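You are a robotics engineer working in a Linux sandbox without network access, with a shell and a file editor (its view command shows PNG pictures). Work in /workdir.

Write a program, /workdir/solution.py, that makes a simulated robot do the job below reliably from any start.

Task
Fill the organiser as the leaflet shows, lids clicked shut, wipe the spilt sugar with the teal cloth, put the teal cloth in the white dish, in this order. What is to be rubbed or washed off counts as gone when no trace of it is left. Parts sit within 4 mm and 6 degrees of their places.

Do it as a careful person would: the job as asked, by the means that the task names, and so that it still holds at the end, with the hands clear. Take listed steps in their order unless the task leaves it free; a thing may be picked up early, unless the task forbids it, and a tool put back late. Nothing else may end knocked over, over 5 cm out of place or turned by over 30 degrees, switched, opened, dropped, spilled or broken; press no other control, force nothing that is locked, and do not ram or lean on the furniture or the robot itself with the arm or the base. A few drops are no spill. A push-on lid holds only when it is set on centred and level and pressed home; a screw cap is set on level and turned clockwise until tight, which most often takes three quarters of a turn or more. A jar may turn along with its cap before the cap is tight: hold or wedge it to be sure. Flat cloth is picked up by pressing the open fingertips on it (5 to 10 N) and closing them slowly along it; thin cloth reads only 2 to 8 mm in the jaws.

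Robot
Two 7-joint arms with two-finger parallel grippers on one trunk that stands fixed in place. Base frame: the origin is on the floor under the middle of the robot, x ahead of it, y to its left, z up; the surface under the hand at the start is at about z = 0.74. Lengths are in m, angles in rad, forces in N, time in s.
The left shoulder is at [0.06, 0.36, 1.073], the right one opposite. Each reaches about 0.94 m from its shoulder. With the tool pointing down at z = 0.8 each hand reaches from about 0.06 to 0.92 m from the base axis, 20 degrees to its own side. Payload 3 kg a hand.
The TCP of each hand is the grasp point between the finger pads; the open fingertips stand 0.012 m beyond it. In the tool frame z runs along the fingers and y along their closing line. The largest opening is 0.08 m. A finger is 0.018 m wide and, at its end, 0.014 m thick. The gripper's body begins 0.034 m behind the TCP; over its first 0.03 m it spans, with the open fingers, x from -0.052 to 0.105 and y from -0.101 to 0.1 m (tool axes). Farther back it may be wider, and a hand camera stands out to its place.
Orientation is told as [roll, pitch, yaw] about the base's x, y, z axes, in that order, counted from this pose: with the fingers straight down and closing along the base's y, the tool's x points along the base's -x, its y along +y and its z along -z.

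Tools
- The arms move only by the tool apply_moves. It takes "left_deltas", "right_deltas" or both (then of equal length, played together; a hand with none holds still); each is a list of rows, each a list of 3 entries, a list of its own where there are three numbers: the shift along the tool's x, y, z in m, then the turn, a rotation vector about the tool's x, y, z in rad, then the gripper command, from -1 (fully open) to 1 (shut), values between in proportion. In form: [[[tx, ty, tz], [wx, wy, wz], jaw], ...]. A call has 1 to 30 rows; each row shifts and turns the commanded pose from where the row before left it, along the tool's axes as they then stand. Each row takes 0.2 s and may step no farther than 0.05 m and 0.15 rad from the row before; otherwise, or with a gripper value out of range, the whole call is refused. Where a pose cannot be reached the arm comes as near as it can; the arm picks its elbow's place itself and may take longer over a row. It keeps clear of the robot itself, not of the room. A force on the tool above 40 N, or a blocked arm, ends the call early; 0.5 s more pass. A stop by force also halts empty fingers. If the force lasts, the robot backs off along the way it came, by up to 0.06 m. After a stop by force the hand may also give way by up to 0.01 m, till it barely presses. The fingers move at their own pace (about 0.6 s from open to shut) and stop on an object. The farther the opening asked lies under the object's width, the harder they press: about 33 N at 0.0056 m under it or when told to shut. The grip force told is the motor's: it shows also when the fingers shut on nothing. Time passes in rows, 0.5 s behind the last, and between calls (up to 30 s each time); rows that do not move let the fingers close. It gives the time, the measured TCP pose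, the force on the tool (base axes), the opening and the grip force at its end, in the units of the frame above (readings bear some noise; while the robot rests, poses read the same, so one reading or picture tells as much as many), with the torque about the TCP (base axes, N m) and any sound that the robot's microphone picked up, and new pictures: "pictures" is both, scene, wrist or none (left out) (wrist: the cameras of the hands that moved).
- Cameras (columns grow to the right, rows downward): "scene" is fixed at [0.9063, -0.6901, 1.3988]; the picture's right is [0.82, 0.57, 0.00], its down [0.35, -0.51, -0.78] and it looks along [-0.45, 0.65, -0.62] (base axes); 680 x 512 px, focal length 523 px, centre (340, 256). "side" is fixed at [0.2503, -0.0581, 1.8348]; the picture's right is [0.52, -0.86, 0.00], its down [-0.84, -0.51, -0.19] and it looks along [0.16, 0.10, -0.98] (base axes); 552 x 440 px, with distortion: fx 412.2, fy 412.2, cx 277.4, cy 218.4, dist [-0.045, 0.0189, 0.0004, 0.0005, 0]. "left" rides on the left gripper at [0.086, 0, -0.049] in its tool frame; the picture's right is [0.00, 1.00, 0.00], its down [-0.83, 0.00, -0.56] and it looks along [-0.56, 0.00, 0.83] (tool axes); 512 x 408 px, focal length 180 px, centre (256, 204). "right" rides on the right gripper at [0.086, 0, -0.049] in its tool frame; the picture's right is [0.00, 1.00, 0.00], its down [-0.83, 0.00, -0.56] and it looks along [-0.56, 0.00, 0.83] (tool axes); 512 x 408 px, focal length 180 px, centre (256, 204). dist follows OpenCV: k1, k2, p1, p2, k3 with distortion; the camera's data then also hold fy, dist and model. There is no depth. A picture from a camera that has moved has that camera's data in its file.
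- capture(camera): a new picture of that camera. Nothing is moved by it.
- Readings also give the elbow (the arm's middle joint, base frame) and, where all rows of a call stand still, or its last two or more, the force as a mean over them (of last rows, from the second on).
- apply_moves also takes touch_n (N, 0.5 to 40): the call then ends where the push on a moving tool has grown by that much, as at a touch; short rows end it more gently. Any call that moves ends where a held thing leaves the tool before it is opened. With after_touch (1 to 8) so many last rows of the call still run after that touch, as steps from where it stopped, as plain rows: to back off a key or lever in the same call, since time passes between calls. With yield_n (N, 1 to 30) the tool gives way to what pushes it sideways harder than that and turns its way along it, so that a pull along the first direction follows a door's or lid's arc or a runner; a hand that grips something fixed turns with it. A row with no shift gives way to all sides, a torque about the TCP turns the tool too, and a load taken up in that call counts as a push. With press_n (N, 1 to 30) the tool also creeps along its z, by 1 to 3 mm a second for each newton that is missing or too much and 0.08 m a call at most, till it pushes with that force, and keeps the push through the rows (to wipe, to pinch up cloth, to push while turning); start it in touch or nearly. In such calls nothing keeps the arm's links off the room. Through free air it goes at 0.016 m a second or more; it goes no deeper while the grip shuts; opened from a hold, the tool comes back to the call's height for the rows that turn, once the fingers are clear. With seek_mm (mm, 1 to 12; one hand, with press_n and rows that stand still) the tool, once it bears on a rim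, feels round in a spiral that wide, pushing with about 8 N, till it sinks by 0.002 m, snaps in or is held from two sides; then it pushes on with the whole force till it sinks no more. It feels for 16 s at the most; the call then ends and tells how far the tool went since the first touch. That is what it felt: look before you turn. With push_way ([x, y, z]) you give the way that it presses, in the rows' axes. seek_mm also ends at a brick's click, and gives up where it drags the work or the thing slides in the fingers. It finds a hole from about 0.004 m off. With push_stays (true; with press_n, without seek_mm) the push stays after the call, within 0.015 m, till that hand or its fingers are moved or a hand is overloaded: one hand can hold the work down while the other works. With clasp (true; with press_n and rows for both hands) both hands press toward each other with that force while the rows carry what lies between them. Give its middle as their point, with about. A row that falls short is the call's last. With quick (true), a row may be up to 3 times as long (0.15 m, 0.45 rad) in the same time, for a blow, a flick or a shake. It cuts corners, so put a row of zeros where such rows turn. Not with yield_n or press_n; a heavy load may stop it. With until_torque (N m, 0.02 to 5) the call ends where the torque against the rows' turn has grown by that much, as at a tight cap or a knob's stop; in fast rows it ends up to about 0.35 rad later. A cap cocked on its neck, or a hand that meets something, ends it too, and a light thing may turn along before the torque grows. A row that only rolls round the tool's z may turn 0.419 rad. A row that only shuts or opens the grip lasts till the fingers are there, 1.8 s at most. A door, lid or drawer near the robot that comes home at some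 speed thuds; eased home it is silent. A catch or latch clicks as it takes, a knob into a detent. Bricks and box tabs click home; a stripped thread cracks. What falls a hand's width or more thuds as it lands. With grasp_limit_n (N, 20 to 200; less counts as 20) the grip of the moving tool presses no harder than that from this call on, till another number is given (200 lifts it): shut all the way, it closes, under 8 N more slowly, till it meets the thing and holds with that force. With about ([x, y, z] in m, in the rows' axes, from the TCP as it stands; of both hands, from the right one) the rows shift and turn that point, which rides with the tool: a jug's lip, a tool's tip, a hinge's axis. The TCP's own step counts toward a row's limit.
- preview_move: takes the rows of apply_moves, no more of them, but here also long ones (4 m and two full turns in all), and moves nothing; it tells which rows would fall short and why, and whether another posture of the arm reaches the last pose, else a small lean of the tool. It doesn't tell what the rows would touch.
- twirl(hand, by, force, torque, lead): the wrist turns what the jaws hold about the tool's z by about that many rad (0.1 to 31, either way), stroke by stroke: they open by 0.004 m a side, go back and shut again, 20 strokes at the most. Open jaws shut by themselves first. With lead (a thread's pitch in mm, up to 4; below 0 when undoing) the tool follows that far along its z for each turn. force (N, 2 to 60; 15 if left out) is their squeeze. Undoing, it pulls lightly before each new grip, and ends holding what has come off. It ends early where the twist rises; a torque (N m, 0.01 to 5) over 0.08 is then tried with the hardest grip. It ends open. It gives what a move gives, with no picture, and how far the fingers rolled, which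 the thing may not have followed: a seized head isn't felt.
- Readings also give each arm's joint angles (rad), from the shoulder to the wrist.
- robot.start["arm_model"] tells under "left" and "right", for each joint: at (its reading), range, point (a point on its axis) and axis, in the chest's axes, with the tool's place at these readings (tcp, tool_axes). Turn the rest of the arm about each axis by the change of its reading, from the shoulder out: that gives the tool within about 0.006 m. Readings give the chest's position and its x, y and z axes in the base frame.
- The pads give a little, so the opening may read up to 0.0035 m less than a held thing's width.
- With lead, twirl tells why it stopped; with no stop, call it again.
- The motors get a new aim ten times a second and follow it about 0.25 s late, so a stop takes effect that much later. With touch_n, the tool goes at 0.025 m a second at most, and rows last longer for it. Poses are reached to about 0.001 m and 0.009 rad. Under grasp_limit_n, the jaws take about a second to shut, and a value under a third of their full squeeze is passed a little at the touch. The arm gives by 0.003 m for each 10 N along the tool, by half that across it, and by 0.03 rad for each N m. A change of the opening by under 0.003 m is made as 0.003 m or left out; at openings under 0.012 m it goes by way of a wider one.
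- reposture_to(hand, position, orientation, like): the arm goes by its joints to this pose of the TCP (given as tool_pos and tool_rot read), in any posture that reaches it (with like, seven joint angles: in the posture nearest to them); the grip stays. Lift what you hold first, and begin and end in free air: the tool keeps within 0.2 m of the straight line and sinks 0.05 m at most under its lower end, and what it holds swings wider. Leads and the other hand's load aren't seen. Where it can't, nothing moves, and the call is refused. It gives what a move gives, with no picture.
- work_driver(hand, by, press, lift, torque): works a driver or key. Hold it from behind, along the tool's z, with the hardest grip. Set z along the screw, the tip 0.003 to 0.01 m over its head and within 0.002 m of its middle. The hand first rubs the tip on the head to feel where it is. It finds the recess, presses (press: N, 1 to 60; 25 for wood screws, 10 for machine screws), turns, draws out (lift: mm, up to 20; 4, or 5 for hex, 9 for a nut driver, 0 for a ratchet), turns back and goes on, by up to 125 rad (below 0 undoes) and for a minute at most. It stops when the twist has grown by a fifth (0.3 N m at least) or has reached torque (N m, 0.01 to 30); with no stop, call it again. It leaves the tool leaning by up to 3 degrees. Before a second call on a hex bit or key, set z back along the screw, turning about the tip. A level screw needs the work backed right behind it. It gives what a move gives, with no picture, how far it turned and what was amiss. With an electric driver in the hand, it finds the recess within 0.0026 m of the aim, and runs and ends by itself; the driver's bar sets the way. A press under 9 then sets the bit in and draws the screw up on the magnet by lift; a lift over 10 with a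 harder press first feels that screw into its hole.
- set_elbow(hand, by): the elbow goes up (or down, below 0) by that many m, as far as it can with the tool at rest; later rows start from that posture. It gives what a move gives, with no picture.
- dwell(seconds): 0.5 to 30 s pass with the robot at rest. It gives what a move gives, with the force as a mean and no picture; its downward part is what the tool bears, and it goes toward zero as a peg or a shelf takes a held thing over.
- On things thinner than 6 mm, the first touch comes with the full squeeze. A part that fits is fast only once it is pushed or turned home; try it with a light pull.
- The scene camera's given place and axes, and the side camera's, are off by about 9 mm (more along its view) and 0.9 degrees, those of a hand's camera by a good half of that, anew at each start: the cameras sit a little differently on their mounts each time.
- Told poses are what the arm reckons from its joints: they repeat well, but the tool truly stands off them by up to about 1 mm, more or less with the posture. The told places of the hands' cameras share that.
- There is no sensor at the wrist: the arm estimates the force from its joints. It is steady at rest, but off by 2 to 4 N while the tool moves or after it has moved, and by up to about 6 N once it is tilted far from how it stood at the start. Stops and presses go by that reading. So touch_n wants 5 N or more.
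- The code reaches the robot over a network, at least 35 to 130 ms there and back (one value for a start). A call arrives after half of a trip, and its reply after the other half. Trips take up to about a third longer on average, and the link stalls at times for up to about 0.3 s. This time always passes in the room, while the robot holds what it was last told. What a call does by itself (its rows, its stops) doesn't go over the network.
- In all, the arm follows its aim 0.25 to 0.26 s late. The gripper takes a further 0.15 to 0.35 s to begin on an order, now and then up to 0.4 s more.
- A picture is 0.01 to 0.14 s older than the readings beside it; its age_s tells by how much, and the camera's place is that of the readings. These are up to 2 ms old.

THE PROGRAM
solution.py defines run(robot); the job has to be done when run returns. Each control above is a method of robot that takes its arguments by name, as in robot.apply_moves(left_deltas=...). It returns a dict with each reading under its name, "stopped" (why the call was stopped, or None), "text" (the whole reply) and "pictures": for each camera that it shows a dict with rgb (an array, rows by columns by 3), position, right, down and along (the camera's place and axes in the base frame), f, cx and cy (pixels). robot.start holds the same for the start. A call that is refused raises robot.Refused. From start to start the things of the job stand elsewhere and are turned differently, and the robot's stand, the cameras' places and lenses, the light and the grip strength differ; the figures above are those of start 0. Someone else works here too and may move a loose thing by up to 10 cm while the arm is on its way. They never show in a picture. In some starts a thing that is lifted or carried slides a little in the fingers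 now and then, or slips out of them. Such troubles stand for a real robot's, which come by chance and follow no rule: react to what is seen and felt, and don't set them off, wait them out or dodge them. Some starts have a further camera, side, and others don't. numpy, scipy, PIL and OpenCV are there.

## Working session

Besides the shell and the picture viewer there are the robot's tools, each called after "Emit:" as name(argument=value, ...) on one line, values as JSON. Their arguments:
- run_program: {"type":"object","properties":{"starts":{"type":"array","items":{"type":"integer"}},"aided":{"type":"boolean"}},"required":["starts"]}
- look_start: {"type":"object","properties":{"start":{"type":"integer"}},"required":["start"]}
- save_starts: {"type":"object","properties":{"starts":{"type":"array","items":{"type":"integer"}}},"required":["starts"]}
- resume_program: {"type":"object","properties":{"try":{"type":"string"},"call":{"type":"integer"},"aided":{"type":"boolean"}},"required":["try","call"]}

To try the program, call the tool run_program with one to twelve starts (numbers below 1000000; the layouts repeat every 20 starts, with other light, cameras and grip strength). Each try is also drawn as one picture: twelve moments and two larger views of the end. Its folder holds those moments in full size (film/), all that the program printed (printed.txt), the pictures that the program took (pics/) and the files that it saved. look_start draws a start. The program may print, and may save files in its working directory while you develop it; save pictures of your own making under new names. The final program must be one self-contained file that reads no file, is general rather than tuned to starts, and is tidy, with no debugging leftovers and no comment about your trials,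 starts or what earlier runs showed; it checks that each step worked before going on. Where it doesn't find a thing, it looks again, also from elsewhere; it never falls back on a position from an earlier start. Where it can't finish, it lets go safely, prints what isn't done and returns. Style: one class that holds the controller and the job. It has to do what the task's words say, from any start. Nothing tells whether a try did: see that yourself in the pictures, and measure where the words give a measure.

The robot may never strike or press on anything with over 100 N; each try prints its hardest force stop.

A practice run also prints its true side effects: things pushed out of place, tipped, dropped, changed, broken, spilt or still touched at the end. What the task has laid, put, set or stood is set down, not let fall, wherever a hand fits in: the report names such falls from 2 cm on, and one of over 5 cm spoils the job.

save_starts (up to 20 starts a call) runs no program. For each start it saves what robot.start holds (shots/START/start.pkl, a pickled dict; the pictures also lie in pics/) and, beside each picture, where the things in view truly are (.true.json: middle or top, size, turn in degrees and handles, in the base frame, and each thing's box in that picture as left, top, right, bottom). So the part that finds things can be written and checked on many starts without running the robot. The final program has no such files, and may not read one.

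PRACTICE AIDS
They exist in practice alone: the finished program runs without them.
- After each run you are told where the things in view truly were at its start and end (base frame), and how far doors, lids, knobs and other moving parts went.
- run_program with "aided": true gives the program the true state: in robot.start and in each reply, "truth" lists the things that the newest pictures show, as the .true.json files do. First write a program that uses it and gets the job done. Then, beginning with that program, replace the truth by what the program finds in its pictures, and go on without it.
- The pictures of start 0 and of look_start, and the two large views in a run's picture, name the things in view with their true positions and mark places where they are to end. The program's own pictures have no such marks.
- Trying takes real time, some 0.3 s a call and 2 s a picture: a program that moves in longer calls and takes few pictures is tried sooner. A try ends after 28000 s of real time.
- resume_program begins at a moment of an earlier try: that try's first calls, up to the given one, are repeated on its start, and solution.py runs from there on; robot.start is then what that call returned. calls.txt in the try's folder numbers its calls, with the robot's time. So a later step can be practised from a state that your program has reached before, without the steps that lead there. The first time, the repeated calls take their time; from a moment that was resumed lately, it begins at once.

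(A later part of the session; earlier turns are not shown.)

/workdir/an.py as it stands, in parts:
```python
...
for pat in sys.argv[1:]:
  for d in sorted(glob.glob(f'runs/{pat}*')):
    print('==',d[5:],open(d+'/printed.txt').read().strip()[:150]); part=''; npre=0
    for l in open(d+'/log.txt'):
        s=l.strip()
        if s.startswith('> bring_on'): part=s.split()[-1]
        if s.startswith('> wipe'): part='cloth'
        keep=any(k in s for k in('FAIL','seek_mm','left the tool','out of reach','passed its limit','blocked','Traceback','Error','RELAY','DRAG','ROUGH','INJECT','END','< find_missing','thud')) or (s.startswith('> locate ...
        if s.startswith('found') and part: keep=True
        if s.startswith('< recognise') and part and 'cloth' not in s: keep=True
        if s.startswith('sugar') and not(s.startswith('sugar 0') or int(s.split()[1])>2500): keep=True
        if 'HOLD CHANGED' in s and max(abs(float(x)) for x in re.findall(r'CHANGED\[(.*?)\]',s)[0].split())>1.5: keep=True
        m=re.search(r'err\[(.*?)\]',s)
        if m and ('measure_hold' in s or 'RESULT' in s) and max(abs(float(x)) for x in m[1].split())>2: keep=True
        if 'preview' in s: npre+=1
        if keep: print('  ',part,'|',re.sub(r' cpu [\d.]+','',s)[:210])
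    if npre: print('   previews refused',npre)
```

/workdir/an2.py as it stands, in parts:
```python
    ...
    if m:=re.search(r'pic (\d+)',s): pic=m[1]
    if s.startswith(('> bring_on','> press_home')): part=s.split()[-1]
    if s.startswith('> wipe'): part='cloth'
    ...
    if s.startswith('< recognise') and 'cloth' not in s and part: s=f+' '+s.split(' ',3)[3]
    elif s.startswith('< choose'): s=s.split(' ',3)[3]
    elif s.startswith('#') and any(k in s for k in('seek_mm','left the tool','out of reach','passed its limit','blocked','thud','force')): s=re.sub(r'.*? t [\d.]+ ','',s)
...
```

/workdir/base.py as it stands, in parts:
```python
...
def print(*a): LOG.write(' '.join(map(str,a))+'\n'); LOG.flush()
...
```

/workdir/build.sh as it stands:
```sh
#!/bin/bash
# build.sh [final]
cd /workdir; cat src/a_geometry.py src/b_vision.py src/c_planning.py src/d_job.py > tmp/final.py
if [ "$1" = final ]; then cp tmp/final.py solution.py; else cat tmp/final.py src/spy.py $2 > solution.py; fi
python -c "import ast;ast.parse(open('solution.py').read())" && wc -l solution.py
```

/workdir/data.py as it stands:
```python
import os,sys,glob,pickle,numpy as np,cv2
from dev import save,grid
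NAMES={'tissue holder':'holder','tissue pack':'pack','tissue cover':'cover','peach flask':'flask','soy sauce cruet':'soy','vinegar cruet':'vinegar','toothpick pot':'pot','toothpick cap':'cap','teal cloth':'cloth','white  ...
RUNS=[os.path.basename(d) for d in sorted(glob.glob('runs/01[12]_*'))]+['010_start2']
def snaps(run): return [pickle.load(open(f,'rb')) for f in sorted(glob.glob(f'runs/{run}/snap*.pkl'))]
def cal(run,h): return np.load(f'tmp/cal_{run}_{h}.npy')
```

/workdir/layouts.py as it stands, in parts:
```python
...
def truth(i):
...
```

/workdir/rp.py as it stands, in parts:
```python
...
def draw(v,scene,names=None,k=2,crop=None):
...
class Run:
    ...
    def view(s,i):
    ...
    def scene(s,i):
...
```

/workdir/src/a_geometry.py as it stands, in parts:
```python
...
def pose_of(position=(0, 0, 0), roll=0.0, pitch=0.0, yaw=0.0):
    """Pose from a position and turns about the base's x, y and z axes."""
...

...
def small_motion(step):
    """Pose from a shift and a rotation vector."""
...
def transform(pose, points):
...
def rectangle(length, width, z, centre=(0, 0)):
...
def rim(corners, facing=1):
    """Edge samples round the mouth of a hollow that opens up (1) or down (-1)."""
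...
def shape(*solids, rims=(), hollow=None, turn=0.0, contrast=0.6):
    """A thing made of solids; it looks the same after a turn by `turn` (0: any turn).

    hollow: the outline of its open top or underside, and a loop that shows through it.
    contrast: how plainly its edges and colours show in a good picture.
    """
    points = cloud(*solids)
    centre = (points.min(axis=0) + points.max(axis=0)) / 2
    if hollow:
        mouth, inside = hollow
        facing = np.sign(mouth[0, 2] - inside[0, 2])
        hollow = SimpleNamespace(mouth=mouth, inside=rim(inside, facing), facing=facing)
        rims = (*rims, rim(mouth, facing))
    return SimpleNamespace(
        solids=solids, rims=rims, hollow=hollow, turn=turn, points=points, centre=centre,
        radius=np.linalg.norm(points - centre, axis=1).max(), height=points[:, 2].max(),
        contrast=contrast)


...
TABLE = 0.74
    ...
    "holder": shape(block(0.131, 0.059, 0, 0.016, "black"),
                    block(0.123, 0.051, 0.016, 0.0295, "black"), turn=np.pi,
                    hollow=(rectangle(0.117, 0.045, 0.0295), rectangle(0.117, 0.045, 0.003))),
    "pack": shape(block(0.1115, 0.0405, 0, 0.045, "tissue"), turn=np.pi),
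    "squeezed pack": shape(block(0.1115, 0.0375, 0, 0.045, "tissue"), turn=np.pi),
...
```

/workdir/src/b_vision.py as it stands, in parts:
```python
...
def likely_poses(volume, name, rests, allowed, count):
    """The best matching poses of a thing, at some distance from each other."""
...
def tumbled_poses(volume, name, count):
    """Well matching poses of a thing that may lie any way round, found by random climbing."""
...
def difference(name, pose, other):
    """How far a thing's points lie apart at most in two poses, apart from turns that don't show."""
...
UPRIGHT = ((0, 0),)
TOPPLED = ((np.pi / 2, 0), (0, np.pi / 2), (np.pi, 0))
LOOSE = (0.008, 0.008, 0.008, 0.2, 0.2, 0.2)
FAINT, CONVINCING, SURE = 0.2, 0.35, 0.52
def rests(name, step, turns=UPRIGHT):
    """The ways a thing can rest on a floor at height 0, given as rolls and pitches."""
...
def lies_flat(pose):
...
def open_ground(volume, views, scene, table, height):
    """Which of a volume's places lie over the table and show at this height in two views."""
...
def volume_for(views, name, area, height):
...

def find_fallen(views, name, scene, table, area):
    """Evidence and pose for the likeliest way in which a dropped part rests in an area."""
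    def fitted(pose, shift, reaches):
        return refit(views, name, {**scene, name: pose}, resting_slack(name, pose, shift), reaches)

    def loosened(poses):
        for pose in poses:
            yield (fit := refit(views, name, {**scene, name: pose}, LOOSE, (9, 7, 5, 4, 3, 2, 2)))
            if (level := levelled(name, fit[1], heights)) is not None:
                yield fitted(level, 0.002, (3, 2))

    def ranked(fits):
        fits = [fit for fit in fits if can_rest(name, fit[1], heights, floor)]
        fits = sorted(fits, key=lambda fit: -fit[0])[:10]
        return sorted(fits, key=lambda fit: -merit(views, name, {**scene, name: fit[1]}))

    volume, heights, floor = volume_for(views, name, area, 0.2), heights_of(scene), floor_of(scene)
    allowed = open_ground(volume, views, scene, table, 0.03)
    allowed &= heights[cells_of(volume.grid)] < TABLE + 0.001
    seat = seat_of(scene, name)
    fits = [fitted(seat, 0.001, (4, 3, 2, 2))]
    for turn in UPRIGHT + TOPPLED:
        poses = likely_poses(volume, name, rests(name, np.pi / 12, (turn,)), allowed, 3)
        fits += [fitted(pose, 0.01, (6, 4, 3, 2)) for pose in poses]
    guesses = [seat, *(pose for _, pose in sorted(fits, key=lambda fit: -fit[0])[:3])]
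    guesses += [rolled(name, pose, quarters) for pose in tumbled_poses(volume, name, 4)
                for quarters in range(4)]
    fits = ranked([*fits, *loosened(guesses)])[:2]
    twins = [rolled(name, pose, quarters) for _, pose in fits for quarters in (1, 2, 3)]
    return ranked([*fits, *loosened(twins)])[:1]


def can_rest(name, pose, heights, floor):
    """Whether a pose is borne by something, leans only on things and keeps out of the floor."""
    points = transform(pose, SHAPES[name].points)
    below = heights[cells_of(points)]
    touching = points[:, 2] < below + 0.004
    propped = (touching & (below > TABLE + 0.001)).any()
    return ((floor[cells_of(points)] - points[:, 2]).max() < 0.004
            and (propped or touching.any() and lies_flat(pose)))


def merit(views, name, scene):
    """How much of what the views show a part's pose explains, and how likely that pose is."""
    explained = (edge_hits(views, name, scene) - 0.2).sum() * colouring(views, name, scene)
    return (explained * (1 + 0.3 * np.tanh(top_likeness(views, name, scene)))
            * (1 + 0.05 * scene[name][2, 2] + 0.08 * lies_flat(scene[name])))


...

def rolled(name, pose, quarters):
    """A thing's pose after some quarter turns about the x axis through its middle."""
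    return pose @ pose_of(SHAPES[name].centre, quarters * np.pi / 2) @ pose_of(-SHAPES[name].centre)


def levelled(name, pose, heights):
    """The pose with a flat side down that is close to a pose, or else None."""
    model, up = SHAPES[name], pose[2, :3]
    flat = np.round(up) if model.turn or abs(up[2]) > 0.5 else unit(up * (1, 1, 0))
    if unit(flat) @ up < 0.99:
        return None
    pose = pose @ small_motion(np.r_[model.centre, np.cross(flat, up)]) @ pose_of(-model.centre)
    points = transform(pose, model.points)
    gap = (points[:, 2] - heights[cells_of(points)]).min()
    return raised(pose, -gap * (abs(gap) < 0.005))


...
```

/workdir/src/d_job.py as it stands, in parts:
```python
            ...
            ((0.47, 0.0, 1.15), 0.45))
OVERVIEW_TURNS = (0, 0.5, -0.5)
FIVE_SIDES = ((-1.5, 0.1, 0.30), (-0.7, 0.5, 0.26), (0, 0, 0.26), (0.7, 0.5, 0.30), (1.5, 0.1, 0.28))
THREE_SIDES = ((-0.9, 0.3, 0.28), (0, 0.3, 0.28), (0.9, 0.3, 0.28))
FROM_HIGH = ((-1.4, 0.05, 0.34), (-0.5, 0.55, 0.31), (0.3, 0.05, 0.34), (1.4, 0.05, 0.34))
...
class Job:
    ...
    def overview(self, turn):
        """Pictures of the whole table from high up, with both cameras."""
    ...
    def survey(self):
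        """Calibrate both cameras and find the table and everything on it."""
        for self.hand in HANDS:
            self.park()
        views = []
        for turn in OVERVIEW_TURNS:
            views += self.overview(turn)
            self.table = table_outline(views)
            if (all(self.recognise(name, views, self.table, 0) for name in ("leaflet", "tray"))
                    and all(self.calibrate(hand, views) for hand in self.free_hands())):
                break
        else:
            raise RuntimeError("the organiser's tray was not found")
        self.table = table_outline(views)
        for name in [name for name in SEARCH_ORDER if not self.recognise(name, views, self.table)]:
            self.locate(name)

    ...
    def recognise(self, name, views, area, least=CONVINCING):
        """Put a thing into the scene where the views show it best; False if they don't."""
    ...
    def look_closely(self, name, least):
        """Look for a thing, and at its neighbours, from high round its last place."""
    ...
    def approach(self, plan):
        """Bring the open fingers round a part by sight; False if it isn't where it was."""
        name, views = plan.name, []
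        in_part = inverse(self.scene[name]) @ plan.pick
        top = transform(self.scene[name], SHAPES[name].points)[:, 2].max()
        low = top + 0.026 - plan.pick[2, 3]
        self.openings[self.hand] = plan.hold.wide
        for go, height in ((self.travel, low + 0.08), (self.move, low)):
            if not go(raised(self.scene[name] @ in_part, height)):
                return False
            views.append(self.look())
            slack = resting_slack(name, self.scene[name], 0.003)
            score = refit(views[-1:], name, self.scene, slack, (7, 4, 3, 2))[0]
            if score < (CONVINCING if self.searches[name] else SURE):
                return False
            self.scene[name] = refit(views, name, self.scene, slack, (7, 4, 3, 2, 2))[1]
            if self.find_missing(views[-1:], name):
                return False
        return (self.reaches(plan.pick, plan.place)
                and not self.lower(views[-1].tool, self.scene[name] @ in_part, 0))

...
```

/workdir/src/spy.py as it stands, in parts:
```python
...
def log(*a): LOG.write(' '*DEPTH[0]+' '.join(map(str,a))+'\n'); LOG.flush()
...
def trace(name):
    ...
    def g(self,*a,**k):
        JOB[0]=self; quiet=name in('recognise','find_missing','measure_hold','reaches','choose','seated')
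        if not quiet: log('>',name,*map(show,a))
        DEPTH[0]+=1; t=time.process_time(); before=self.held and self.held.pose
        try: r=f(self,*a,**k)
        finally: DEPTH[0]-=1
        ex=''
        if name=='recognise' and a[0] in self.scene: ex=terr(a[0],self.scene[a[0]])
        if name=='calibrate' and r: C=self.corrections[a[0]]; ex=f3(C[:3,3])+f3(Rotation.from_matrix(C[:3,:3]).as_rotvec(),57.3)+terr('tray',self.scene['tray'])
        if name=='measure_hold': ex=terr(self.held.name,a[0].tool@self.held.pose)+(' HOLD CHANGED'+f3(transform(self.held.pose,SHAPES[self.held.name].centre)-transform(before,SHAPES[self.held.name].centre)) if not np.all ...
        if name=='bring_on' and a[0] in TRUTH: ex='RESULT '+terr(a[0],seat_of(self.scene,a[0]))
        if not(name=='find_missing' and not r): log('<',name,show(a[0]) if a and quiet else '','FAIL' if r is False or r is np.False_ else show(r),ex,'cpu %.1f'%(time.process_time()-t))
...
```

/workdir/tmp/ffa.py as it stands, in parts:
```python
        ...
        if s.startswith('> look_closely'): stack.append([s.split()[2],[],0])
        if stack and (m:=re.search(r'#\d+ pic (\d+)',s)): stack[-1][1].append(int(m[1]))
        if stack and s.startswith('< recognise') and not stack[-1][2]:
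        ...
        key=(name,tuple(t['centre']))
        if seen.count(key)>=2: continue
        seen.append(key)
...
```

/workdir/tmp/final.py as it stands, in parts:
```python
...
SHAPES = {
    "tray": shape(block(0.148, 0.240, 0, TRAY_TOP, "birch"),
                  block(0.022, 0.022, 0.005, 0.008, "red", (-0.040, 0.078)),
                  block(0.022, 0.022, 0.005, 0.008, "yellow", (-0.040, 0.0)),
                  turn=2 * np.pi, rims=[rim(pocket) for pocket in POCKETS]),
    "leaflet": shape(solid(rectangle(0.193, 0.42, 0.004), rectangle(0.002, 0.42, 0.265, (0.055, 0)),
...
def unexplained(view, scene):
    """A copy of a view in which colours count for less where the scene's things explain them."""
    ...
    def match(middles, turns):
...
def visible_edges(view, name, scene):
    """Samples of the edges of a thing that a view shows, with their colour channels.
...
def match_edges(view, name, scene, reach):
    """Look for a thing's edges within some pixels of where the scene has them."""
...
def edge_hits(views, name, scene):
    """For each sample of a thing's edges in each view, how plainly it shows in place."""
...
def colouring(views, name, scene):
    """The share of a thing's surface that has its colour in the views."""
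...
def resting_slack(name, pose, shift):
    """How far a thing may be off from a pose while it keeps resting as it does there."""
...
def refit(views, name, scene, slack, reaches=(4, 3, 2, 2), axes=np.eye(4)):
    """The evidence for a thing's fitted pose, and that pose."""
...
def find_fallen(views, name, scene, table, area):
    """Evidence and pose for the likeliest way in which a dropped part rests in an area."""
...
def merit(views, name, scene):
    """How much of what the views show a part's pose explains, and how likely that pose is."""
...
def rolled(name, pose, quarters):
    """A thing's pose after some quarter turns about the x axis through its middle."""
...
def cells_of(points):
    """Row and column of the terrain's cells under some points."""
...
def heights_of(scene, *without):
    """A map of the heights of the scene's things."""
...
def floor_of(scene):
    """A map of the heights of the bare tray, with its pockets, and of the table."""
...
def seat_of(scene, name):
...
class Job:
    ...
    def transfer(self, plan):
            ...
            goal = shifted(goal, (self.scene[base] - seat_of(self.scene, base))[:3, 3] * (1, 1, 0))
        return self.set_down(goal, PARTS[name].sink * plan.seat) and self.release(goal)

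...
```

```bash
cd /workdir && cat > an3.py <<'E'
# an3.py RUNPAT... : only the notable events of a batch
import sys,glob,re
for pat in sys.argv[1:]:
  for d in sorted(glob.glob(f'runs/{pat}*')):
    out=[]; part=''; call=pic=''; f=''; last=''
    for l in open(d+'/log.txt'):
        s=re.sub(r' cpu [\d.]+','',l.strip())
        if m:=re.match(r'#(\d+)',s): call=m[1]
        if m:=re.search(r'pic (\d+)',s): pic=m[1]
        if s.startswith(('> bring_on','> press_home')): part=s.split()[-1]
        if s.startswith('> wipe'): part='cloth'
        t=None
        if s.startswith('found'): f=s
        elif s.startswith('< recognise') and 'cloth' not in s:
            e=re.search(r'err\[(.*?)\]',s); bad='FAIL' in s or e and max(abs(float(x)) for x in e[1].split())>(4 if part else 9) and 'leaflet' not in s and 'tray' not in s
            ti=re.search(r'tilt (\d+)/(\d+)',s); bad=bad or ti and abs(int(ti[1])-int(ti[2]))>8
            if bad: t=f[:16]+' '+s.split(' ',3)[3]
            elif ti and int(ti[1])>5 and part: t='%s t%s'%(s.split()[2],ti[1])
        elif s.startswith('< choose') and (m:=re.search('RELAY|DRAG|ROUGH',s)): t=m[0]
        elif s.startswith('#') and (m:=re.search('seek_mm|left the tool|out of reach|passed its limit|blocked|force on',s)): t=m[0].upper()
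        elif 'HOLD CHANGED' in s and max(abs(float(x)) for x in re.findall(r'CHANGED\[(.*?)\]',s)[0].split())>2.5: t='slid'+re.findall(r'CHANGED(\[.*?\])',s)[0]
        elif s.startswith('INJECT') and 'plan' not in s: t='INJ '+s.split()[2]
        elif 'FAIL' in s and not re.search('look_closely|recognise',s) and not(last.startswith(('INJ','LEFT')) and 'set_down' in s): t=s[2:].split()[0]+'!'
        elif s.startswith('< find_missing'): t='missing'
        elif s.startswith('sugar') and not(s.startswith('sugar 0') or int(s.split()[1])>2000): t=s[:12]
        elif s.startswith('Traceback') or 'Error' in s: t=s
        elif s.startswith('END') and not s.startswith('END []'): t=s
        if t: out.append(('' if out and lastpart==part else f'\n   {part}: ')+f'{t}@{call}/{pic}'); lastpart=part; last=t
    print('==',d[5:],open(d+'/printed.txt').read().strip()[:80].replace('\n',' '),' '.join(out[:60]))
E
python an3.py 031_start4[4-7]; N=4 python tmp/ff.py 031_41:pack:36 2>&1 | tail -8
```

```text
== 031_start44  
   holder: INJ moving@58/20 
   pack: INJ moving@98/32 pack t90@107/36 pack t90@115/40 RELAY@115/40 approach!@121/42 pack t90@131/46 pack t90@139/50 RELAY@139/50 slid[1.0 0.9 9.3]@151/54 release!@156/55 pack t90@166/59 
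   cover: INJ moving@201/67 cover t19@210/71 
   soy: slid[-0.6 0.0 3.7]@267/85 SEEK_MM@269/85
== 031_start45  
   holder: INJ moving@58/20 
   pack: INJ harsh@104/32 
   cap: INJ moving@249/69
== 031_start46  
   pack: INJ moving@77/25 
   cover: INJ moving@124/37 cover t90@137/41 RELAY@140/41 
   pot: INJ moving@255/69 pot t90@264/73 ROUGH@264/73 pot t90@285/80 RELAY@285/80 
   cap: approach!@329/91
== 031_start47  
   pack: INJ moving@75/25 
   cover: INJ moving@117/37 cover t90@126/41 RELAY@126/41 LEFT THE TOOL@137/44 cover t87@149/48 RELAY@149/48 SEEK_MM@180/57 SEEK_MM@185/58 SEEK_MM@190/59 set_down!@191/59 cover t179@205/63 RELAY@205/63 RELAY@226/68 
   cap: INJ moving@359/101
031_41:pack:36 truth [0.685, -0.129, 0.787] 21 118.0 2.4s
Traceback (most recent call last):
  File "/workdir/tmp/ff.py", line 14, in <module>
    shown.append(P); print('    %.2f'%s,'agr %.2f'%agreement(V,name,{**sc,name:P}),(transform(P,SHAPES[name].centre)-t['centre'])*1000,'tilt %.0f'%np.degrees(np.arccos(np.clip(P[2,2],-1,1))))
                                                   ^^^^^^^^^
NameError: name 'agreement' is not defined
```

```bash
cd /workdir && sed -i "s/'agr %.2f'%agreement(V,name,{\*\*sc,name:P}),//" tmp/ff.py && python tmp/ff.py 031_41:pack:36 031_47:cover:41 031_47:cover:48 031_44:pack:40 2>&1 | tail -12; python an2.py 031_start47 cover 40 | cut -c1-200;  python an2.py 031_start44 pack 40 | cut -c1-200; grep -n "approach" -A0 runs/031_start46/log.txt | sed -n '/cap/p' | head; awk '/^ *#32[4-9]/,/FAIL/' runs/031_start46/log.txt | cut -c1-200 | head -20
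```

```text
031_41:pack:36 truth [0.685, -0.129, 0.787] 21 118.0 2.5s
    0.72 [-5.48 -8.08 23.91] tilt 57
  -> [-5.48 -8.08 23.91] tilt 57
031_47:cover:41 truth [0.64, 0.092, 0.787] 90 -89.0 3.7s
    1.01 [ 0.15  0.08 -0.03] tilt 90
  -> [ 0.15  0.08 -0.03] tilt 90
031_47:cover:48 truth [0.646, 0.137, 0.781] 93 -108.0 3.4s
    1.04 [ 0.38 -0.04 -0.58] tilt 87
  -> [ 0.38 -0.04 -0.58] tilt 87
031_44:pack:40 truth [0.482, 0.038, 0.76] 90 79.0 3.0s
    1.10 [1.38 0.91 0.06] tilt 90
  -> [1.38 0.91 0.06] tilt 90
103/34 plan(('cover', 'left', 4) seat c0.1 -113/0>-90/0 [703.6 17.6 792.0]) 
117/37 INJECT cover moving at [671.8 78.6 932.1]
118/37 < set_down  FAIL 
126/41 found cover 0.99 next 0.00 [640.2 92.1 787.2] True err[0.2 0.1 0.2][0.1] tilt 90/90
126/41 None 
126/41 plan(('cover', 'left', 43) RELAY c9.8 -89/-36>-30/54 [521.8 107.4 866.6]) 
137/44 [621.0 166.5 869.4] [-0.2 -27.6 -83.3] F [0.2 -1.7 1.6] w 0.0 q3 0.93 STOP ['stopped in row 5 (left hand): the held thing left the tool; the commanded pose is now the mea
139/44 < set_down  FAIL 
149/48 found cover 1.04 next 0.00 [646.4 137.0 780.4] True err[0.4 -0.0 -0.6][-0.1] tilt 87/93
149/48 None 
149/48 plan(('cover', 'left', 42) RELAY c9.5 -112/-54>-60/45 [512.5 98.3 867.0]) 
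166/53 plan(('cover', 'left', 0) seat c1.6 30/54>-90/-36 [703.6 19.7 795.0]) 
180/57 [700.1 19.2 818.8] [-0.1 -35.8 -90.3] F [0.3 -0.9 2.0] w 0.0589 q3 0.88 STOP ['the left tool went since the first touch: [-0.0034, -0.0011, -0.0058]', 'stopped in row 3 (
185/58 [703.3 15.7 817.4] [-0.4 -34.9 -87.0] F [2.2 -1.5 4.7] w 0.0589 q3 0.84  ['the left tool went since the first touch: [-0.0006, -0.0045, -0.0001]']
188/59 < measure_hold . None err[-0.2 -2.4 -8.4][-0.1] tilt 6/179 HOLD CHANGED[0.7 -0.1 -1.7]
190/59 [704.2 22.1 820.0] [-0.2 -39.2 -89.6] F [-0.8 -1.7 3.6] w 0.0589 q3 0.90 STOP ['the left tool went since the first touch: [-0.0001, 0.0014, -0.0019]', 'stopped in row 3 (
191/59 < set_down  FAIL 
205/63 found cover 0.94 next 0.00 [701.0 204.2 761.6] True err[0.0 0.2 -0.4][0.3] tilt 179/180
205/63 None 
205/63 plan(('cover', 'left', 37) RELAY c8.9 -89/-36>-120/54 [694.6 190.6 855.6]) 
226/68 None 
226/68 plan(('cover', 'left', 35) RELAY c8.6 -120/36>-120/36 [694.9 191.2 856.3]) 
246/73 plan(('cover', 'left', 8) seat c3.8 60/36>-90/-54 [703.6 68.5 794.3]) 
266/78 plan(('cover', 'left', 'press')  c0.0 -90/0>-90/0 [704.9 18.9 817.6]) 
24 lines
84/29 plan(('pack', 'left', 5) seat c0.3 -150/0>-90/0 [654.0 -31.3 792.0]) 
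98/32 INJECT pack moving at [568.4 11.3 926.3]
99/32 < set_down  FAIL 
107/36 found pack 1.02 next 0.00 [483.3 39.0 760.3] True err[1.3 1.0 0.3][0.1] tilt 90/90
115/40 found pack 1.08 next 0.00 [483.3 39.0 760.3] True err[1.3 1.0 0.3][0.1] tilt 90/90
115/40 None 
115/40 plan(('pack', 'left', 27) RELAY c10.0 -101/-36>-120/54 [451.9 45.9 847.1]) 
119/41 MOVED pack [0.482, 0.038, 0.76] [0.441, 0.102, 0.76] 90
121/42 < approach  FAIL 
131/46 found pack 1.11 next 0.00 [442.0 103.3 760.0] True err[1.0 1.3 0.0][-0.2] tilt 90/90
139/50 found pack 1.15 next 0.00 [441.9 103.3 760.0] True err[0.9 1.3 0.0][-0.1] tilt 90/90
139/50 None 
139/50 plan(('pack', 'left', 44) RELAY c9.6 -107/36>-120/-54 [468.1 94.1 847.1]) 
151/54 < measure_hold . None err[-3.4 -6.5 -8.4][-9.4] tilt 90/90 HOLD CHANGED[1.0 0.9 9.3]
152/54 MOVED pack [0.463, 0.086, 0.8] [0.463, 0.087, 0.796] 90
156/55 < release  FAIL 
166/59 found pack 0.97 next 0.00 [464.4 87.1 796.1] True err[1.4 0.1 0.1][64.7] tilt 90/90
167/59 plan(('pack', 'right', 9) seat c1.8 -30/-54>90/36 [654.0 -29.2 795.0]) 
18 lines
591: > approach plan(('cap', 'right', 8) seat c0.9 90/18>140/18 [679.2 -202.3 810.5])
594:  fit approach cap ev 0.39 moved [0.2 0.3 0.0] err[0.1 0.7 0.0]
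615: > approach plan(('cap', 'right', 7) seat c1.2 90/9>140/9 [679.6 -202.6 809.6])
618:  fit approach cap ev 0.48 moved [-0.1 -0.2 0.0] err[0.4 0.5 0.0]
619:  fit approach cap ev 0.48 moved [-0.1 -0.2 0.0] err[0.4 0.5 0.0]
622:  fit approach cap ev 0.46 moved [0.0 0.1 0.0] err[0.4 0.6 0.0]
623:  fit approach cap ev 0.53 moved [0.0 0.0 0.0] err[0.4 0.6 0.0]
  #324  left=30 t 642.4 [425.9 384.8 1043.7] [-0.2 -11.4 4.8] F [0.6 -0.7 -0.2] w 0.046 q3 -0.07  
  #325  left=12 t 645.4 [341.3 581.1 1099.5] [-0.2 0.3 -0.1] F [-0.9 -0.1 0.3] w 0.046 q3 -0.40  
 < choose list365 plan(('cap', 'right', 8) seat c0.9 90/18>140/18 [679.2 -202.3 810.5])  cpu 0.1
 > approach plan(('cap', 'right', 8) seat c0.9 90/18>140/18 [679.2 -202.3 810.5])
  #328  right=27 t 652.0 [529.0 -146.0 869.6] [0.0 17.9 90.0] F [0.1 0.3 -0.6] w 0.0585 q3 0.53  
  #329 pic 91 right
  fit approach cap ev 0.39 moved [0.2 0.3 0.0] err[0.1 0.7 0.0]
 < approach  FAIL  cpu 0.2
```

View /workdir/tmp/a.png

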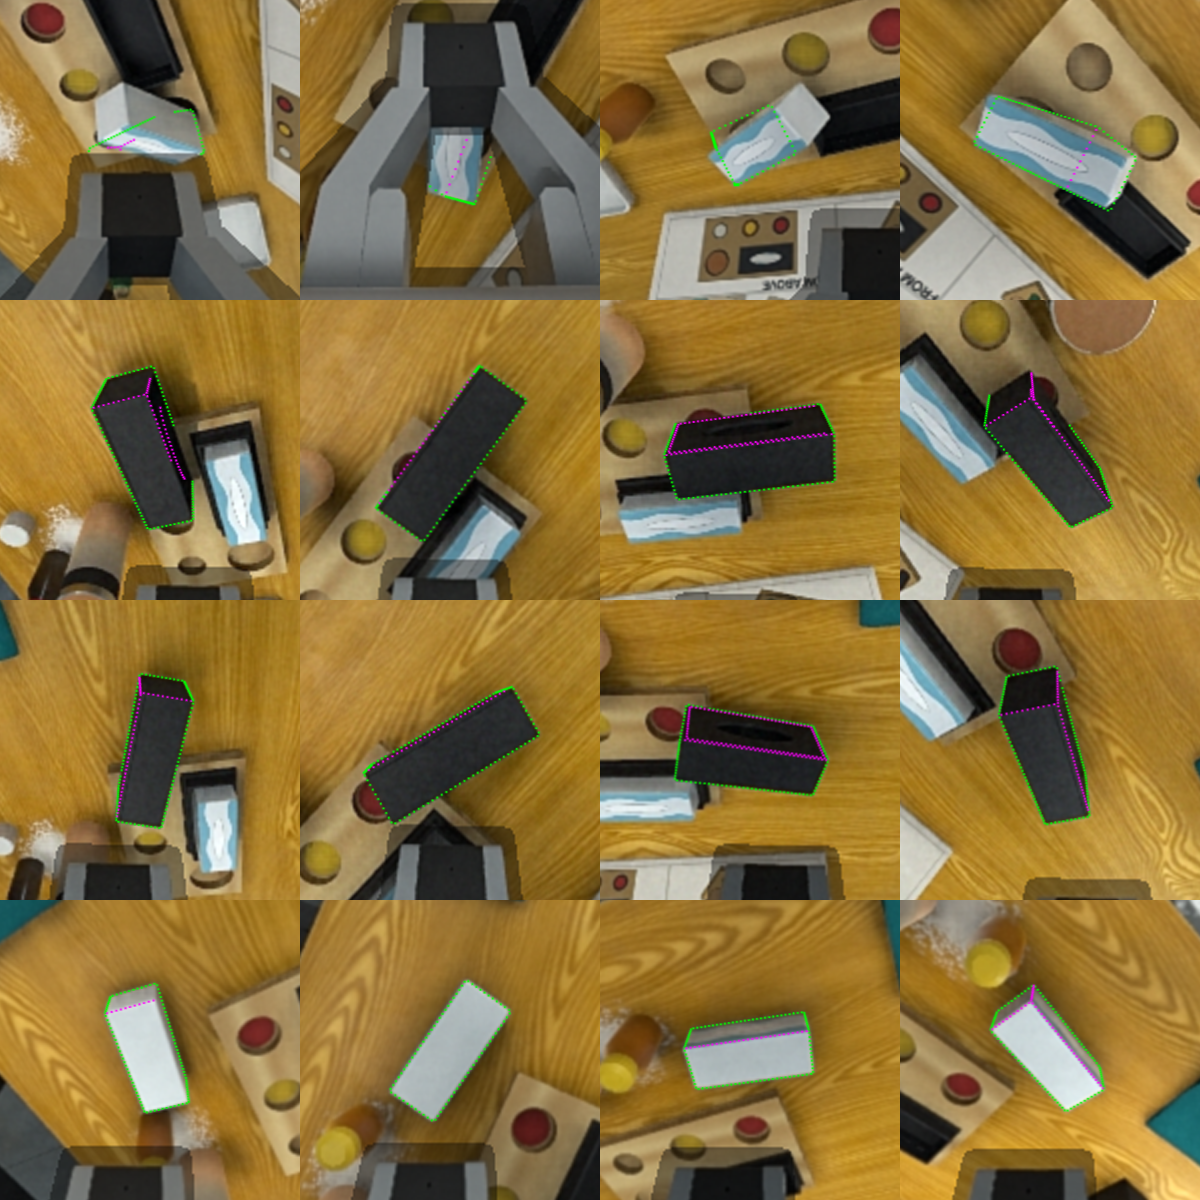

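```bash
cd /workdir && cat > tmp/tw.py <<'E'
exec(open('rp.py').read())
for arg in sys.argv[1:]:
    run,name,last=arg.split(':'); last=int(last)
    R=Run(run.replace('_','_start')); sc=R.scene(last); sc.pop(name,None); V=[R.view(i) for i in range(last-3,last+1)]; t=R.pics[last].truth[name]
    c=np.array(t['centre'])[:2]+(0.03,-0.02); area=c+np.array([[-1],[1]])*(SHAPES[name].radius+0.16); V=[unexplained(v,sc) for v in V]
    s,P=find_fallen(V,name,sc,R.table,area)[0]
    for Q in (P,rolled(name,P,2)):
        ev,Q=refit(V,name,{**sc,name:Q},resting_slack(name,Q,0.002)); S={**sc,name:Q}
        h=edge_hits(V,name,S); out=[]
        for v in V:
            e,ch=visible_edges(v,name,S); m=match_edges(v,name,S,2); hh=m.strength*np.exp(-m.shift**2/2)
            oval=(np.abs(e[:,0,1])<0.0125)&(np.abs(e[:,0,0])<0.04); mouth=(e[:,0,2]==0)&(np.abs(e[:,0,1])<0.027)&(np.abs(e[:,0,0])<0.063)
            out.append('oval %d %.2f mouth %d %.2f'%(oval.sum(),hh[oval].sum()/(oval.sum()+1e-9),mouth.sum(),hh[mouth].sum()/(mouth.sum()+1e-9)))
        print(arg,'z',Q[:3,2],'ev %.2f merit %.1f n %d'%(ev,merit(V,name,S),len(h)),' | '.join(out))
E
python tmp/tw.py 031_47:cover:41 031_47:cover:48 031_47:cover:63 031_46:cover:41 031_40:cover:34
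cat > tmp/sh.py <<'E'
# sh.py RUN:name:pic ... show pictures with the true pose drawn
exec(open('rp.py').read())
ims=[]
for arg in sys.argv[1:]:
    run,name,i=arg.split(':'); R=Run(run.replace('_','_start')); i=int(i); v=R.view(i); sc=R.scene(i)
    if name in sc and name!='cloth':
        print(arg,'edges %.2f colour %.2f'%(edge_hits([v],name,sc).mean(),colouring([v],name,sc))); k=int(np.clip(0.12/SHAPES[name].radius,1,5))
        ims.append(draw(v,sc,[name],k,(name,400,400)))
    else: ims.append(cv2.resize(np.clip(v.image*1.2,0,255).astype(np.uint8),(502,400)))
cv2.imwrite('tmp/a.png',np.hstack(ims)[...,::-1])
E
python tmp/sh.py 031_46:cap:91 031_46:cap:96 031_46:cap:97
```

```text
031_47:cover:41 z [ 1.    0.02 -0.01] ev 1.01 merit 309.3 n 665 oval 21 0.14 mouth 0 0.00 | oval 0 0.00 mouth 31 0.71 | oval 0 0.00 mouth 75 0.54 | oval 0 0.00 mouth 44 0.48
031_47:cover:41 z [-1.   -0.02  0.01] ev 1.04 merit 304.9 n 628 oval 0 0.00 mouth 45 0.67 | oval 22 0.70 mouth 2 0.39 | oval 43 0.45 mouth 0 0.00 | oval 22 0.39 mouth 0 0.00
031_47:cover:48 z [ 0.95 -0.3   0.05] ev 1.04 merit 330.6 n 742 oval 0 0.00 mouth 45 0.33 | oval 0 0.00 mouth 31 0.31 | oval 0 0.00 mouth 89 0.48 | oval 0 0.00 mouth 44 0.49
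031_47:cover:48 z [-0.95  0.3  -0.05] ev 1.12 merit 312.2 n 639 oval 21 0.27 mouth 0 0.00 | oval 22 0.48 mouth 1 0.52 | oval 41 0.45 mouth 0 0.00 | oval 21 0.23 mouth 0 0.00
031_47:cover:63 z [-0.01  0.   -1.  ] ev 0.94 merit 404.0 n 963 oval 43 0.75 mouth 27 0.61 | oval 43 0.74 mouth 76 0.43 | oval 22 0.75 mouth 75 0.57 | oval 43 0.76 mouth 89 0.58
031_47:cover:63 z [ 0.01 -0.    1.  ] ev 0.90 merit 297.1 n 691 oval 26 0.36 mouth 0 0.00 | oval 39 0.14 mouth 0 0.00 | oval 43 0.17 mouth 0 0.00 | oval 38 0.21 mouth 0 0.00
031_46:cover:41 z [-1.    0.09 -0.01] ev 0.85 merit 249.1 n 692 oval 25 0.31 mouth 0 0.00 | oval 20 0.20 mouth 0 0.00 | oval 21 0.15 mouth 0 0.00 | oval 0 0.00 mouth 89 0.69
031_46:cover:41 z [ 1.   -0.09  0.01] ev 0.75 merit 213.2 n 701 oval 0 0.00 mouth 44 0.20 | oval 0 0.00 mouth 32 0.48 | oval 0 0.00 mouth 45 0.34 | oval 43 0.13 mouth 0 0.00
031_40:cover:34 z [-0.   -0.01  1.  ] ev 1.03 merit 373.7 n 723 oval 43 0.74 mouth 0 0.00 | oval 16 0.56 mouth 0 0.00 | oval 41 0.64 mouth 0 0.00 | oval 42 0.77 mouth 0 0.00
031_40:cover:34 z [ 0.    0.01 -1.  ] ev 0.76 merit 299.4 n 978 oval 29 0.18 mouth 76 0.23 | oval 43 0.29 mouth 27 0.17 | oval 35 0.11 mouth 76 0.28 | oval 22 0.11 mouth 89 0.38
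031_46:cap:91 edges 0.24 colour 0.91
031_46:cap:96 edges 0.30 colour 0.94
031_46:cap:97 edges 0.27 colour 0.95
```

View /workdir/tmp/a.png

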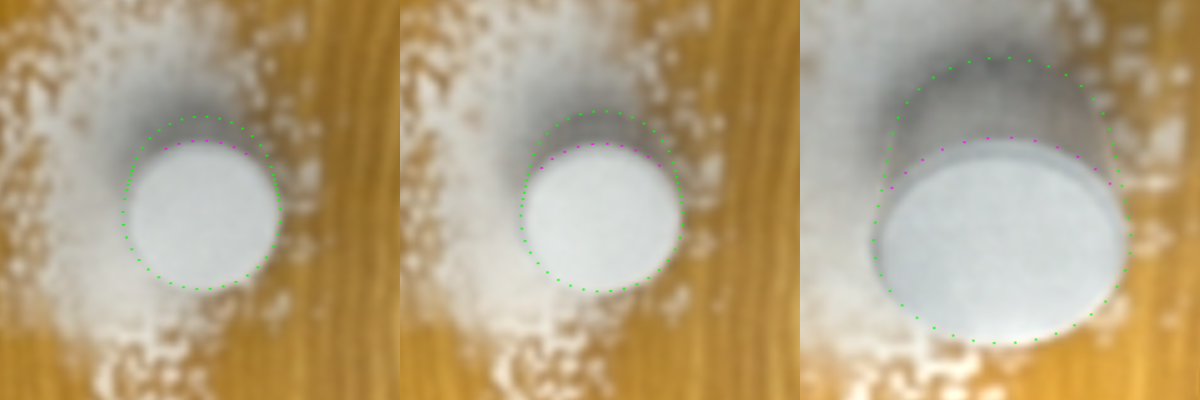

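```bash
cd /workdir && grep -h "found cap" runs/0[23][0-9]_start{6,46}/log.txt | head -8; python - <<'E'
p='src/a_geometry.py'; s=open(p).read()
s=s.replace('''        rims = (*rims, rim(mouth, facing))
''','')
open(p,'w').write(s)
p='src/b_vision.py'; s=open(p).read()
s=s.replace("(edge_hits(views, name, scene) - 0.2).sum()","(edge_hits(views, name, scene) - 0.27).sum()")
open(p,'w').write(s)
p='src/d_job.py'; s=open(p).read()
s=s.replace('''        for turn in OVERVIEW_TURNS:
            self.recognise(name, self.overview(turn), self.table, FAINT)
            if name in self.scene and self.look_closely(name, CONVINCING):
''','''        for turn, least in zip(OVERVIEW_TURNS, DEMANDS[1:]):
            self.recognise(name, self.overview(turn), self.table, FAINT)
            if name in self.scene and self.look_closely(name, least):
''')
s=s.replace("if score < (CONVINCING if self.searches[name] else SURE):","if score < DEMANDS[min(3, self.searches[name])]:")
s=s.replace("OVERVIEW_TURNS = (0, 0.5, -0.5)\n","OVERVIEW_TURNS = (0, 0.5, -0.5)\nDEMANDS = (SURE, CONVINCING, CONVINCING, FAINT)  # the evidence needed, search after search\n")
open(p,'w').write(s)
E
(python tmp/ffa.py 025_start0 025_start1 031_start4[0-3] > tmp/o1.txt 2>&1 &  python tmp/ffa.py 025_start[2-9] 031_start4[4-7] > tmp/o2.txt 2>&1; wait); cat tmp/o1.txt tmp/o2.txt;  python tmp/tw.py 031_47:cover:41 031_47:cover:48 031_47:cover:63 031_46:cover:41 | cut -c1-90
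```

```text
  found cap 0.22 next 0.11 [529.9 -146.4 752.0]
   found cap 0.11 next 0.09 [538.6 -179.8 752.0]
   found cap 0.16 next 0.14 [826.7 -378.5 757.5]
   found cap 0.26 next 0.19 [807.1 -514.7 752.0]
  found cap 0.77 next 0.31 [529.9 -146.2 752.0]
  found cap 0.76 next 0.31 [529.9 -146.6 752.0]
    found cap 0.61 next 0.00 [530.5 -146.3 752.0]
025_1:holder:24:4 ev 0.68 [ 1.4  0.6 -3.6] tilt 0/0 top 0.0 3.8s BAD
025_1:flask:81:4 ev 0.05 [-169.7  184.5 -162. ] tilt 0/3 top 0.0 4.8s BAD
025_1:flask:93:4 ev 0.03 [  93.6  100.  -273. ] tilt 82/0 top 0.0 3.2s BAD
025_1:flask:105:4 ev 0.44 [ 0.8 -0.1 -1.9] tilt 89/90 top 0.0 4.8s 
031_41:pack:36:4 ev 0.86 [-0.9 -1.7  0.1] tilt 75/21 top -0.5 2.3s BAD
031_42:cap:87:4 ev 0.11 [-479.3  281.7  757.3] tilt 171/0 top 0.0 1.4s BAD
031_42:cap:99:4 ev 0.16 [ -7.3 -15.6 740. ] tilt 180/0 top 0.0 2.1s BAD
025_3:holder:24:4 ev 0.01 [ -35.6 -108.9   -5.2] tilt 0/13 top 0.0 3.9s BAD
025_3:holder:28:4 ev 0.01 [ -35.9 -108.8   -5.2] tilt 0/13 top 0.0 3.9s BAD
025_7:holder:24:4 ev 0.65 [-1.4 -1.3 -9.2] tilt 180/20 top 0.0 4.1s BAD
025_7:holder:28:4 ev 0.72 [ 1.  -0.7 -3.1] tilt 1/0 top 0.0 3.7s BAD
025_9:holder:24:4 ev 0.44 [ 14.4  23.1 -11.2] tilt 180/9 top 0.0 3.7s BAD
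025_9:cap:136:4 ev 0.76 [ 18.4 -27.5 -11. ] tilt 180/122 top 0.0 2.1s BAD
025_9:cap:148:4 ev 0.82 [ 19.2 -26.3 -11. ] tilt 180/122 top 0.0 2.2s BAD
031_44:cover:71:4 ev 0.41 [3.2 2.2 4.3] tilt 37/18 top 0.0 2.7s BAD
031_47:cover:41 z [-1.   -0.02  0.  ] ev 1.06 merit 240.7 n 567 oval 0 0.00 mouth 0 0.00 |
031_47:cover:41 z [ 1.    0.02 -0.  ] ev 1.04 merit 211.8 n 503 oval 22 0.14 mouth 0 0.00 
031_47:cover:48 z [-0.95  0.3  -0.05] ev 1.14 merit 274.3 n 638 oval 22 0.25 mouth 0 0.00 
031_47:cover:48 z [ 0.95 -0.3   0.05] ev 1.16 merit 246.8 n 533 oval 0 0.00 mouth 0 0.00 |
031_47:cover:63 z [-0.01  0.   -1.  ] ev 1.04 merit 294.0 n 696 oval 43 0.73 mouth 0 0.00 
031_47:cover:63 z [ 0.01 -0.    1.  ] ev 0.90 merit 253.8 n 690 oval 26 0.36 mouth 0 0.00 
031_46:cover:41 z [-1.    0.09 -0.01] ev 0.83 merit 168.7 n 597 oval 23 0.35 mouth 0 0.00 
031_46:cover:41 z [ 1.   -0.09  0.01] ev 0.82 merit 162.6 n 576 oval 0 0.00 mouth 0 0.00 |
```

```bash
cd /workdir && grep "found cap" runs/0[23][0-9]_start{6,46}/log.txt | head -8; python - <<'E'
p='src/a_geometry.py'; s=open(p).read()
s=s.replace('''turn=np.pi,
                    hollow=(rectangle(0.117''','''turn=np.pi,
                    rims=(rim(rectangle(0.117, 0.045, 0.0295)),),
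                    hollow=(rectangle(0.117''')
open(p,'w').write(s)
p='src/b_vision.py'; s=open(p).read()
old=s[s.index('def find_fallen('):s.index('def merit(')]
new='''def find_fallen(views, name, scene, table, area):
    """Evidence and pose for the likeliest way in which a dropped part rests in an area."""
    def fitted(pose, shift, reaches):
        return refit(views, name, {**scene, name: pose}, resting_slack(name, pose, shift), reaches)

    def loosened(poses):
        for pose in poses:
            yield (fit := refit(views, name, {**scene, name: pose}, LOOSE, (9, 7, 5, 4, 3, 2, 2)))
            if (level := levelled(name, fit[1], heights)) is not None:
                yield fitted(level, 0.002, (3, 2))

    def best(fits):
        kept = []
        for score, pose in sorted(fits, key=lambda fit: -merit(views, name, {**scene, name: fit[1]})
                                  * footing(name, fit[1], heights, floor)):
            if all(difference(name, pose, other) > 0.006 for _, other in kept):
                kept.append((score, pose))
        return kept[:3]

    volume, heights, floor = volume_for(views, name, area, 0.2), heights_of(scene), floor_of(scene)
    allowed = open_ground(volume, views, scene, table, 0.03)
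    allowed &= heights[cells_of(volume.grid)] < TABLE + 0.001
    seat, generator = seat_of(scene, name), np.random.default_rng(0)
    fits = [fitted(seat, 0.001, (4, 3, 2, 2))]
    for turn in UPRIGHT + TOPPLED:
        poses = likely_poses(volume, name, rests(name, np.pi / 12, (turn,)), allowed, 3)
        fits += [fitted(pose, 0.01, (6, 4, 3, 2)) for pose in poses]
    fits += loosened([seat, *(rolled(name, pose, quarters) for quarters in range(4)
                              for pose in tumbled_poses(volume, name, 4))])
    for spread in (0, 1, 1, 0.5):
        fits = best(fits)
        fits += loosened([rolled(name, pose, quarters, spread * generator.normal(size=6) * LOOSE)
                          for _, pose in fits for quarters in (0, 0, 1, 2, 3)])
    return best(fits)[:1]


def footing(name, pose, heights, floor):
    """1 for a pose that lies flat or leans on things; less if it floats or sinks into the floor."""
    points = transform(pose, SHAPES[name].points)
    below = heights[cells_of(points)]
    gap = (points[:, 2] - below)[(below > TABLE + 0.001) | lies_flat(pose)].min(initial=1)
    sunk = (floor[cells_of(points)] - points[:, 2]).max()
    return 0.5 + 0.5 * np.exp(-(max(0, gap - 0.002, sunk - 0.002) / 0.004) ** 2)


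'''
s=s.replace(old,new)
old=s[s.index('def rolled('):s.index('def levelled(')]
new='''def rolled(name, pose, quarters, jolt=np.zeros(6)):
    """A thing's pose after some quarter turns about the x axis through its middle, and a jolt."""
    centre = SHAPES[name].centre
    return pose @ pose_of(centre, quarters * np.pi / 2) @ small_motion(jolt) @ pose_of(-centre)


'''
s=s.replace(old,new)
s=s.replace('''    fits += loosened([seat, *(rolled(name, pose, quarters) for quarters in range(4)
                              for pose in tumbled_poses(volume, name, 4))])''','''    fits += loosened([seat, *(rolled(name, pose, quarters) for quarters, pose in itertools.product(
        range(4), tumbled_poses(volume, name, 4)))])''')
open(p,'w').write(s)
E
sed -i 's/if seen.count(key)>=2/if seen.count(key)>=1/' tmp/ffa.py
(timeout 570 python tmp/ffa.py 025_start0 025_start1 031_start4[0-4] > tmp/o1.txt 2>&1 &  timeout 570 python tmp/ffa.py 025_start[2-9] 031_start4[5-7] > tmp/o2.txt 2>&1; wait); cat tmp/o1.txt tmp/o2.txt
```

```text
runs/021_start6/log.txt:  found cap 0.22 next 0.11 [529.9 -146.4 752.0]
runs/021_start6/log.txt:   found cap 0.11 next 0.09 [538.6 -179.8 752.0]
runs/021_start6/log.txt:   found cap 0.16 next 0.14 [826.7 -378.5 757.5]
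runs/021_start6/log.txt:   found cap 0.26 next 0.19 [807.1 -514.7 752.0]
runs/025_start6/log.txt:  found cap 0.77 next 0.31 [529.9 -146.2 752.0]
runs/031_start46/log.txt:  found cap 0.76 next 0.31 [529.9 -146.6 752.0]
runs/031_start46/log.txt:    found cap 0.61 next 0.00 [530.5 -146.3 752.0]
025_1:flask:81:4 ev 0.06 [  6.   18.1 -51.5] tilt 92/3 top 0.0 11.6s BAD
025_1:flask:93:4 ev 0.00 [-115.5  183.8 -245.2] tilt 28/0 top 0.0 6.5s BAD
025_1:flask:105:4 ev 0.43 [ 0.8 -0.1 -1.8] tilt 90/90 top 0.0 11.3s 
031_42:cap:87:4 ev 0.19 [-481.1  281.8  757.8] tilt 105/0 top 0.0 4.0s BAD
025_9:cap:136:4 ev 0.78 [ 18.4 -27.5 -11. ] tilt 180/122 top 0.0 5.1s BAD
```

```bash
cd /workdir && ./build.sh
```

```text
2028 solution.py
```

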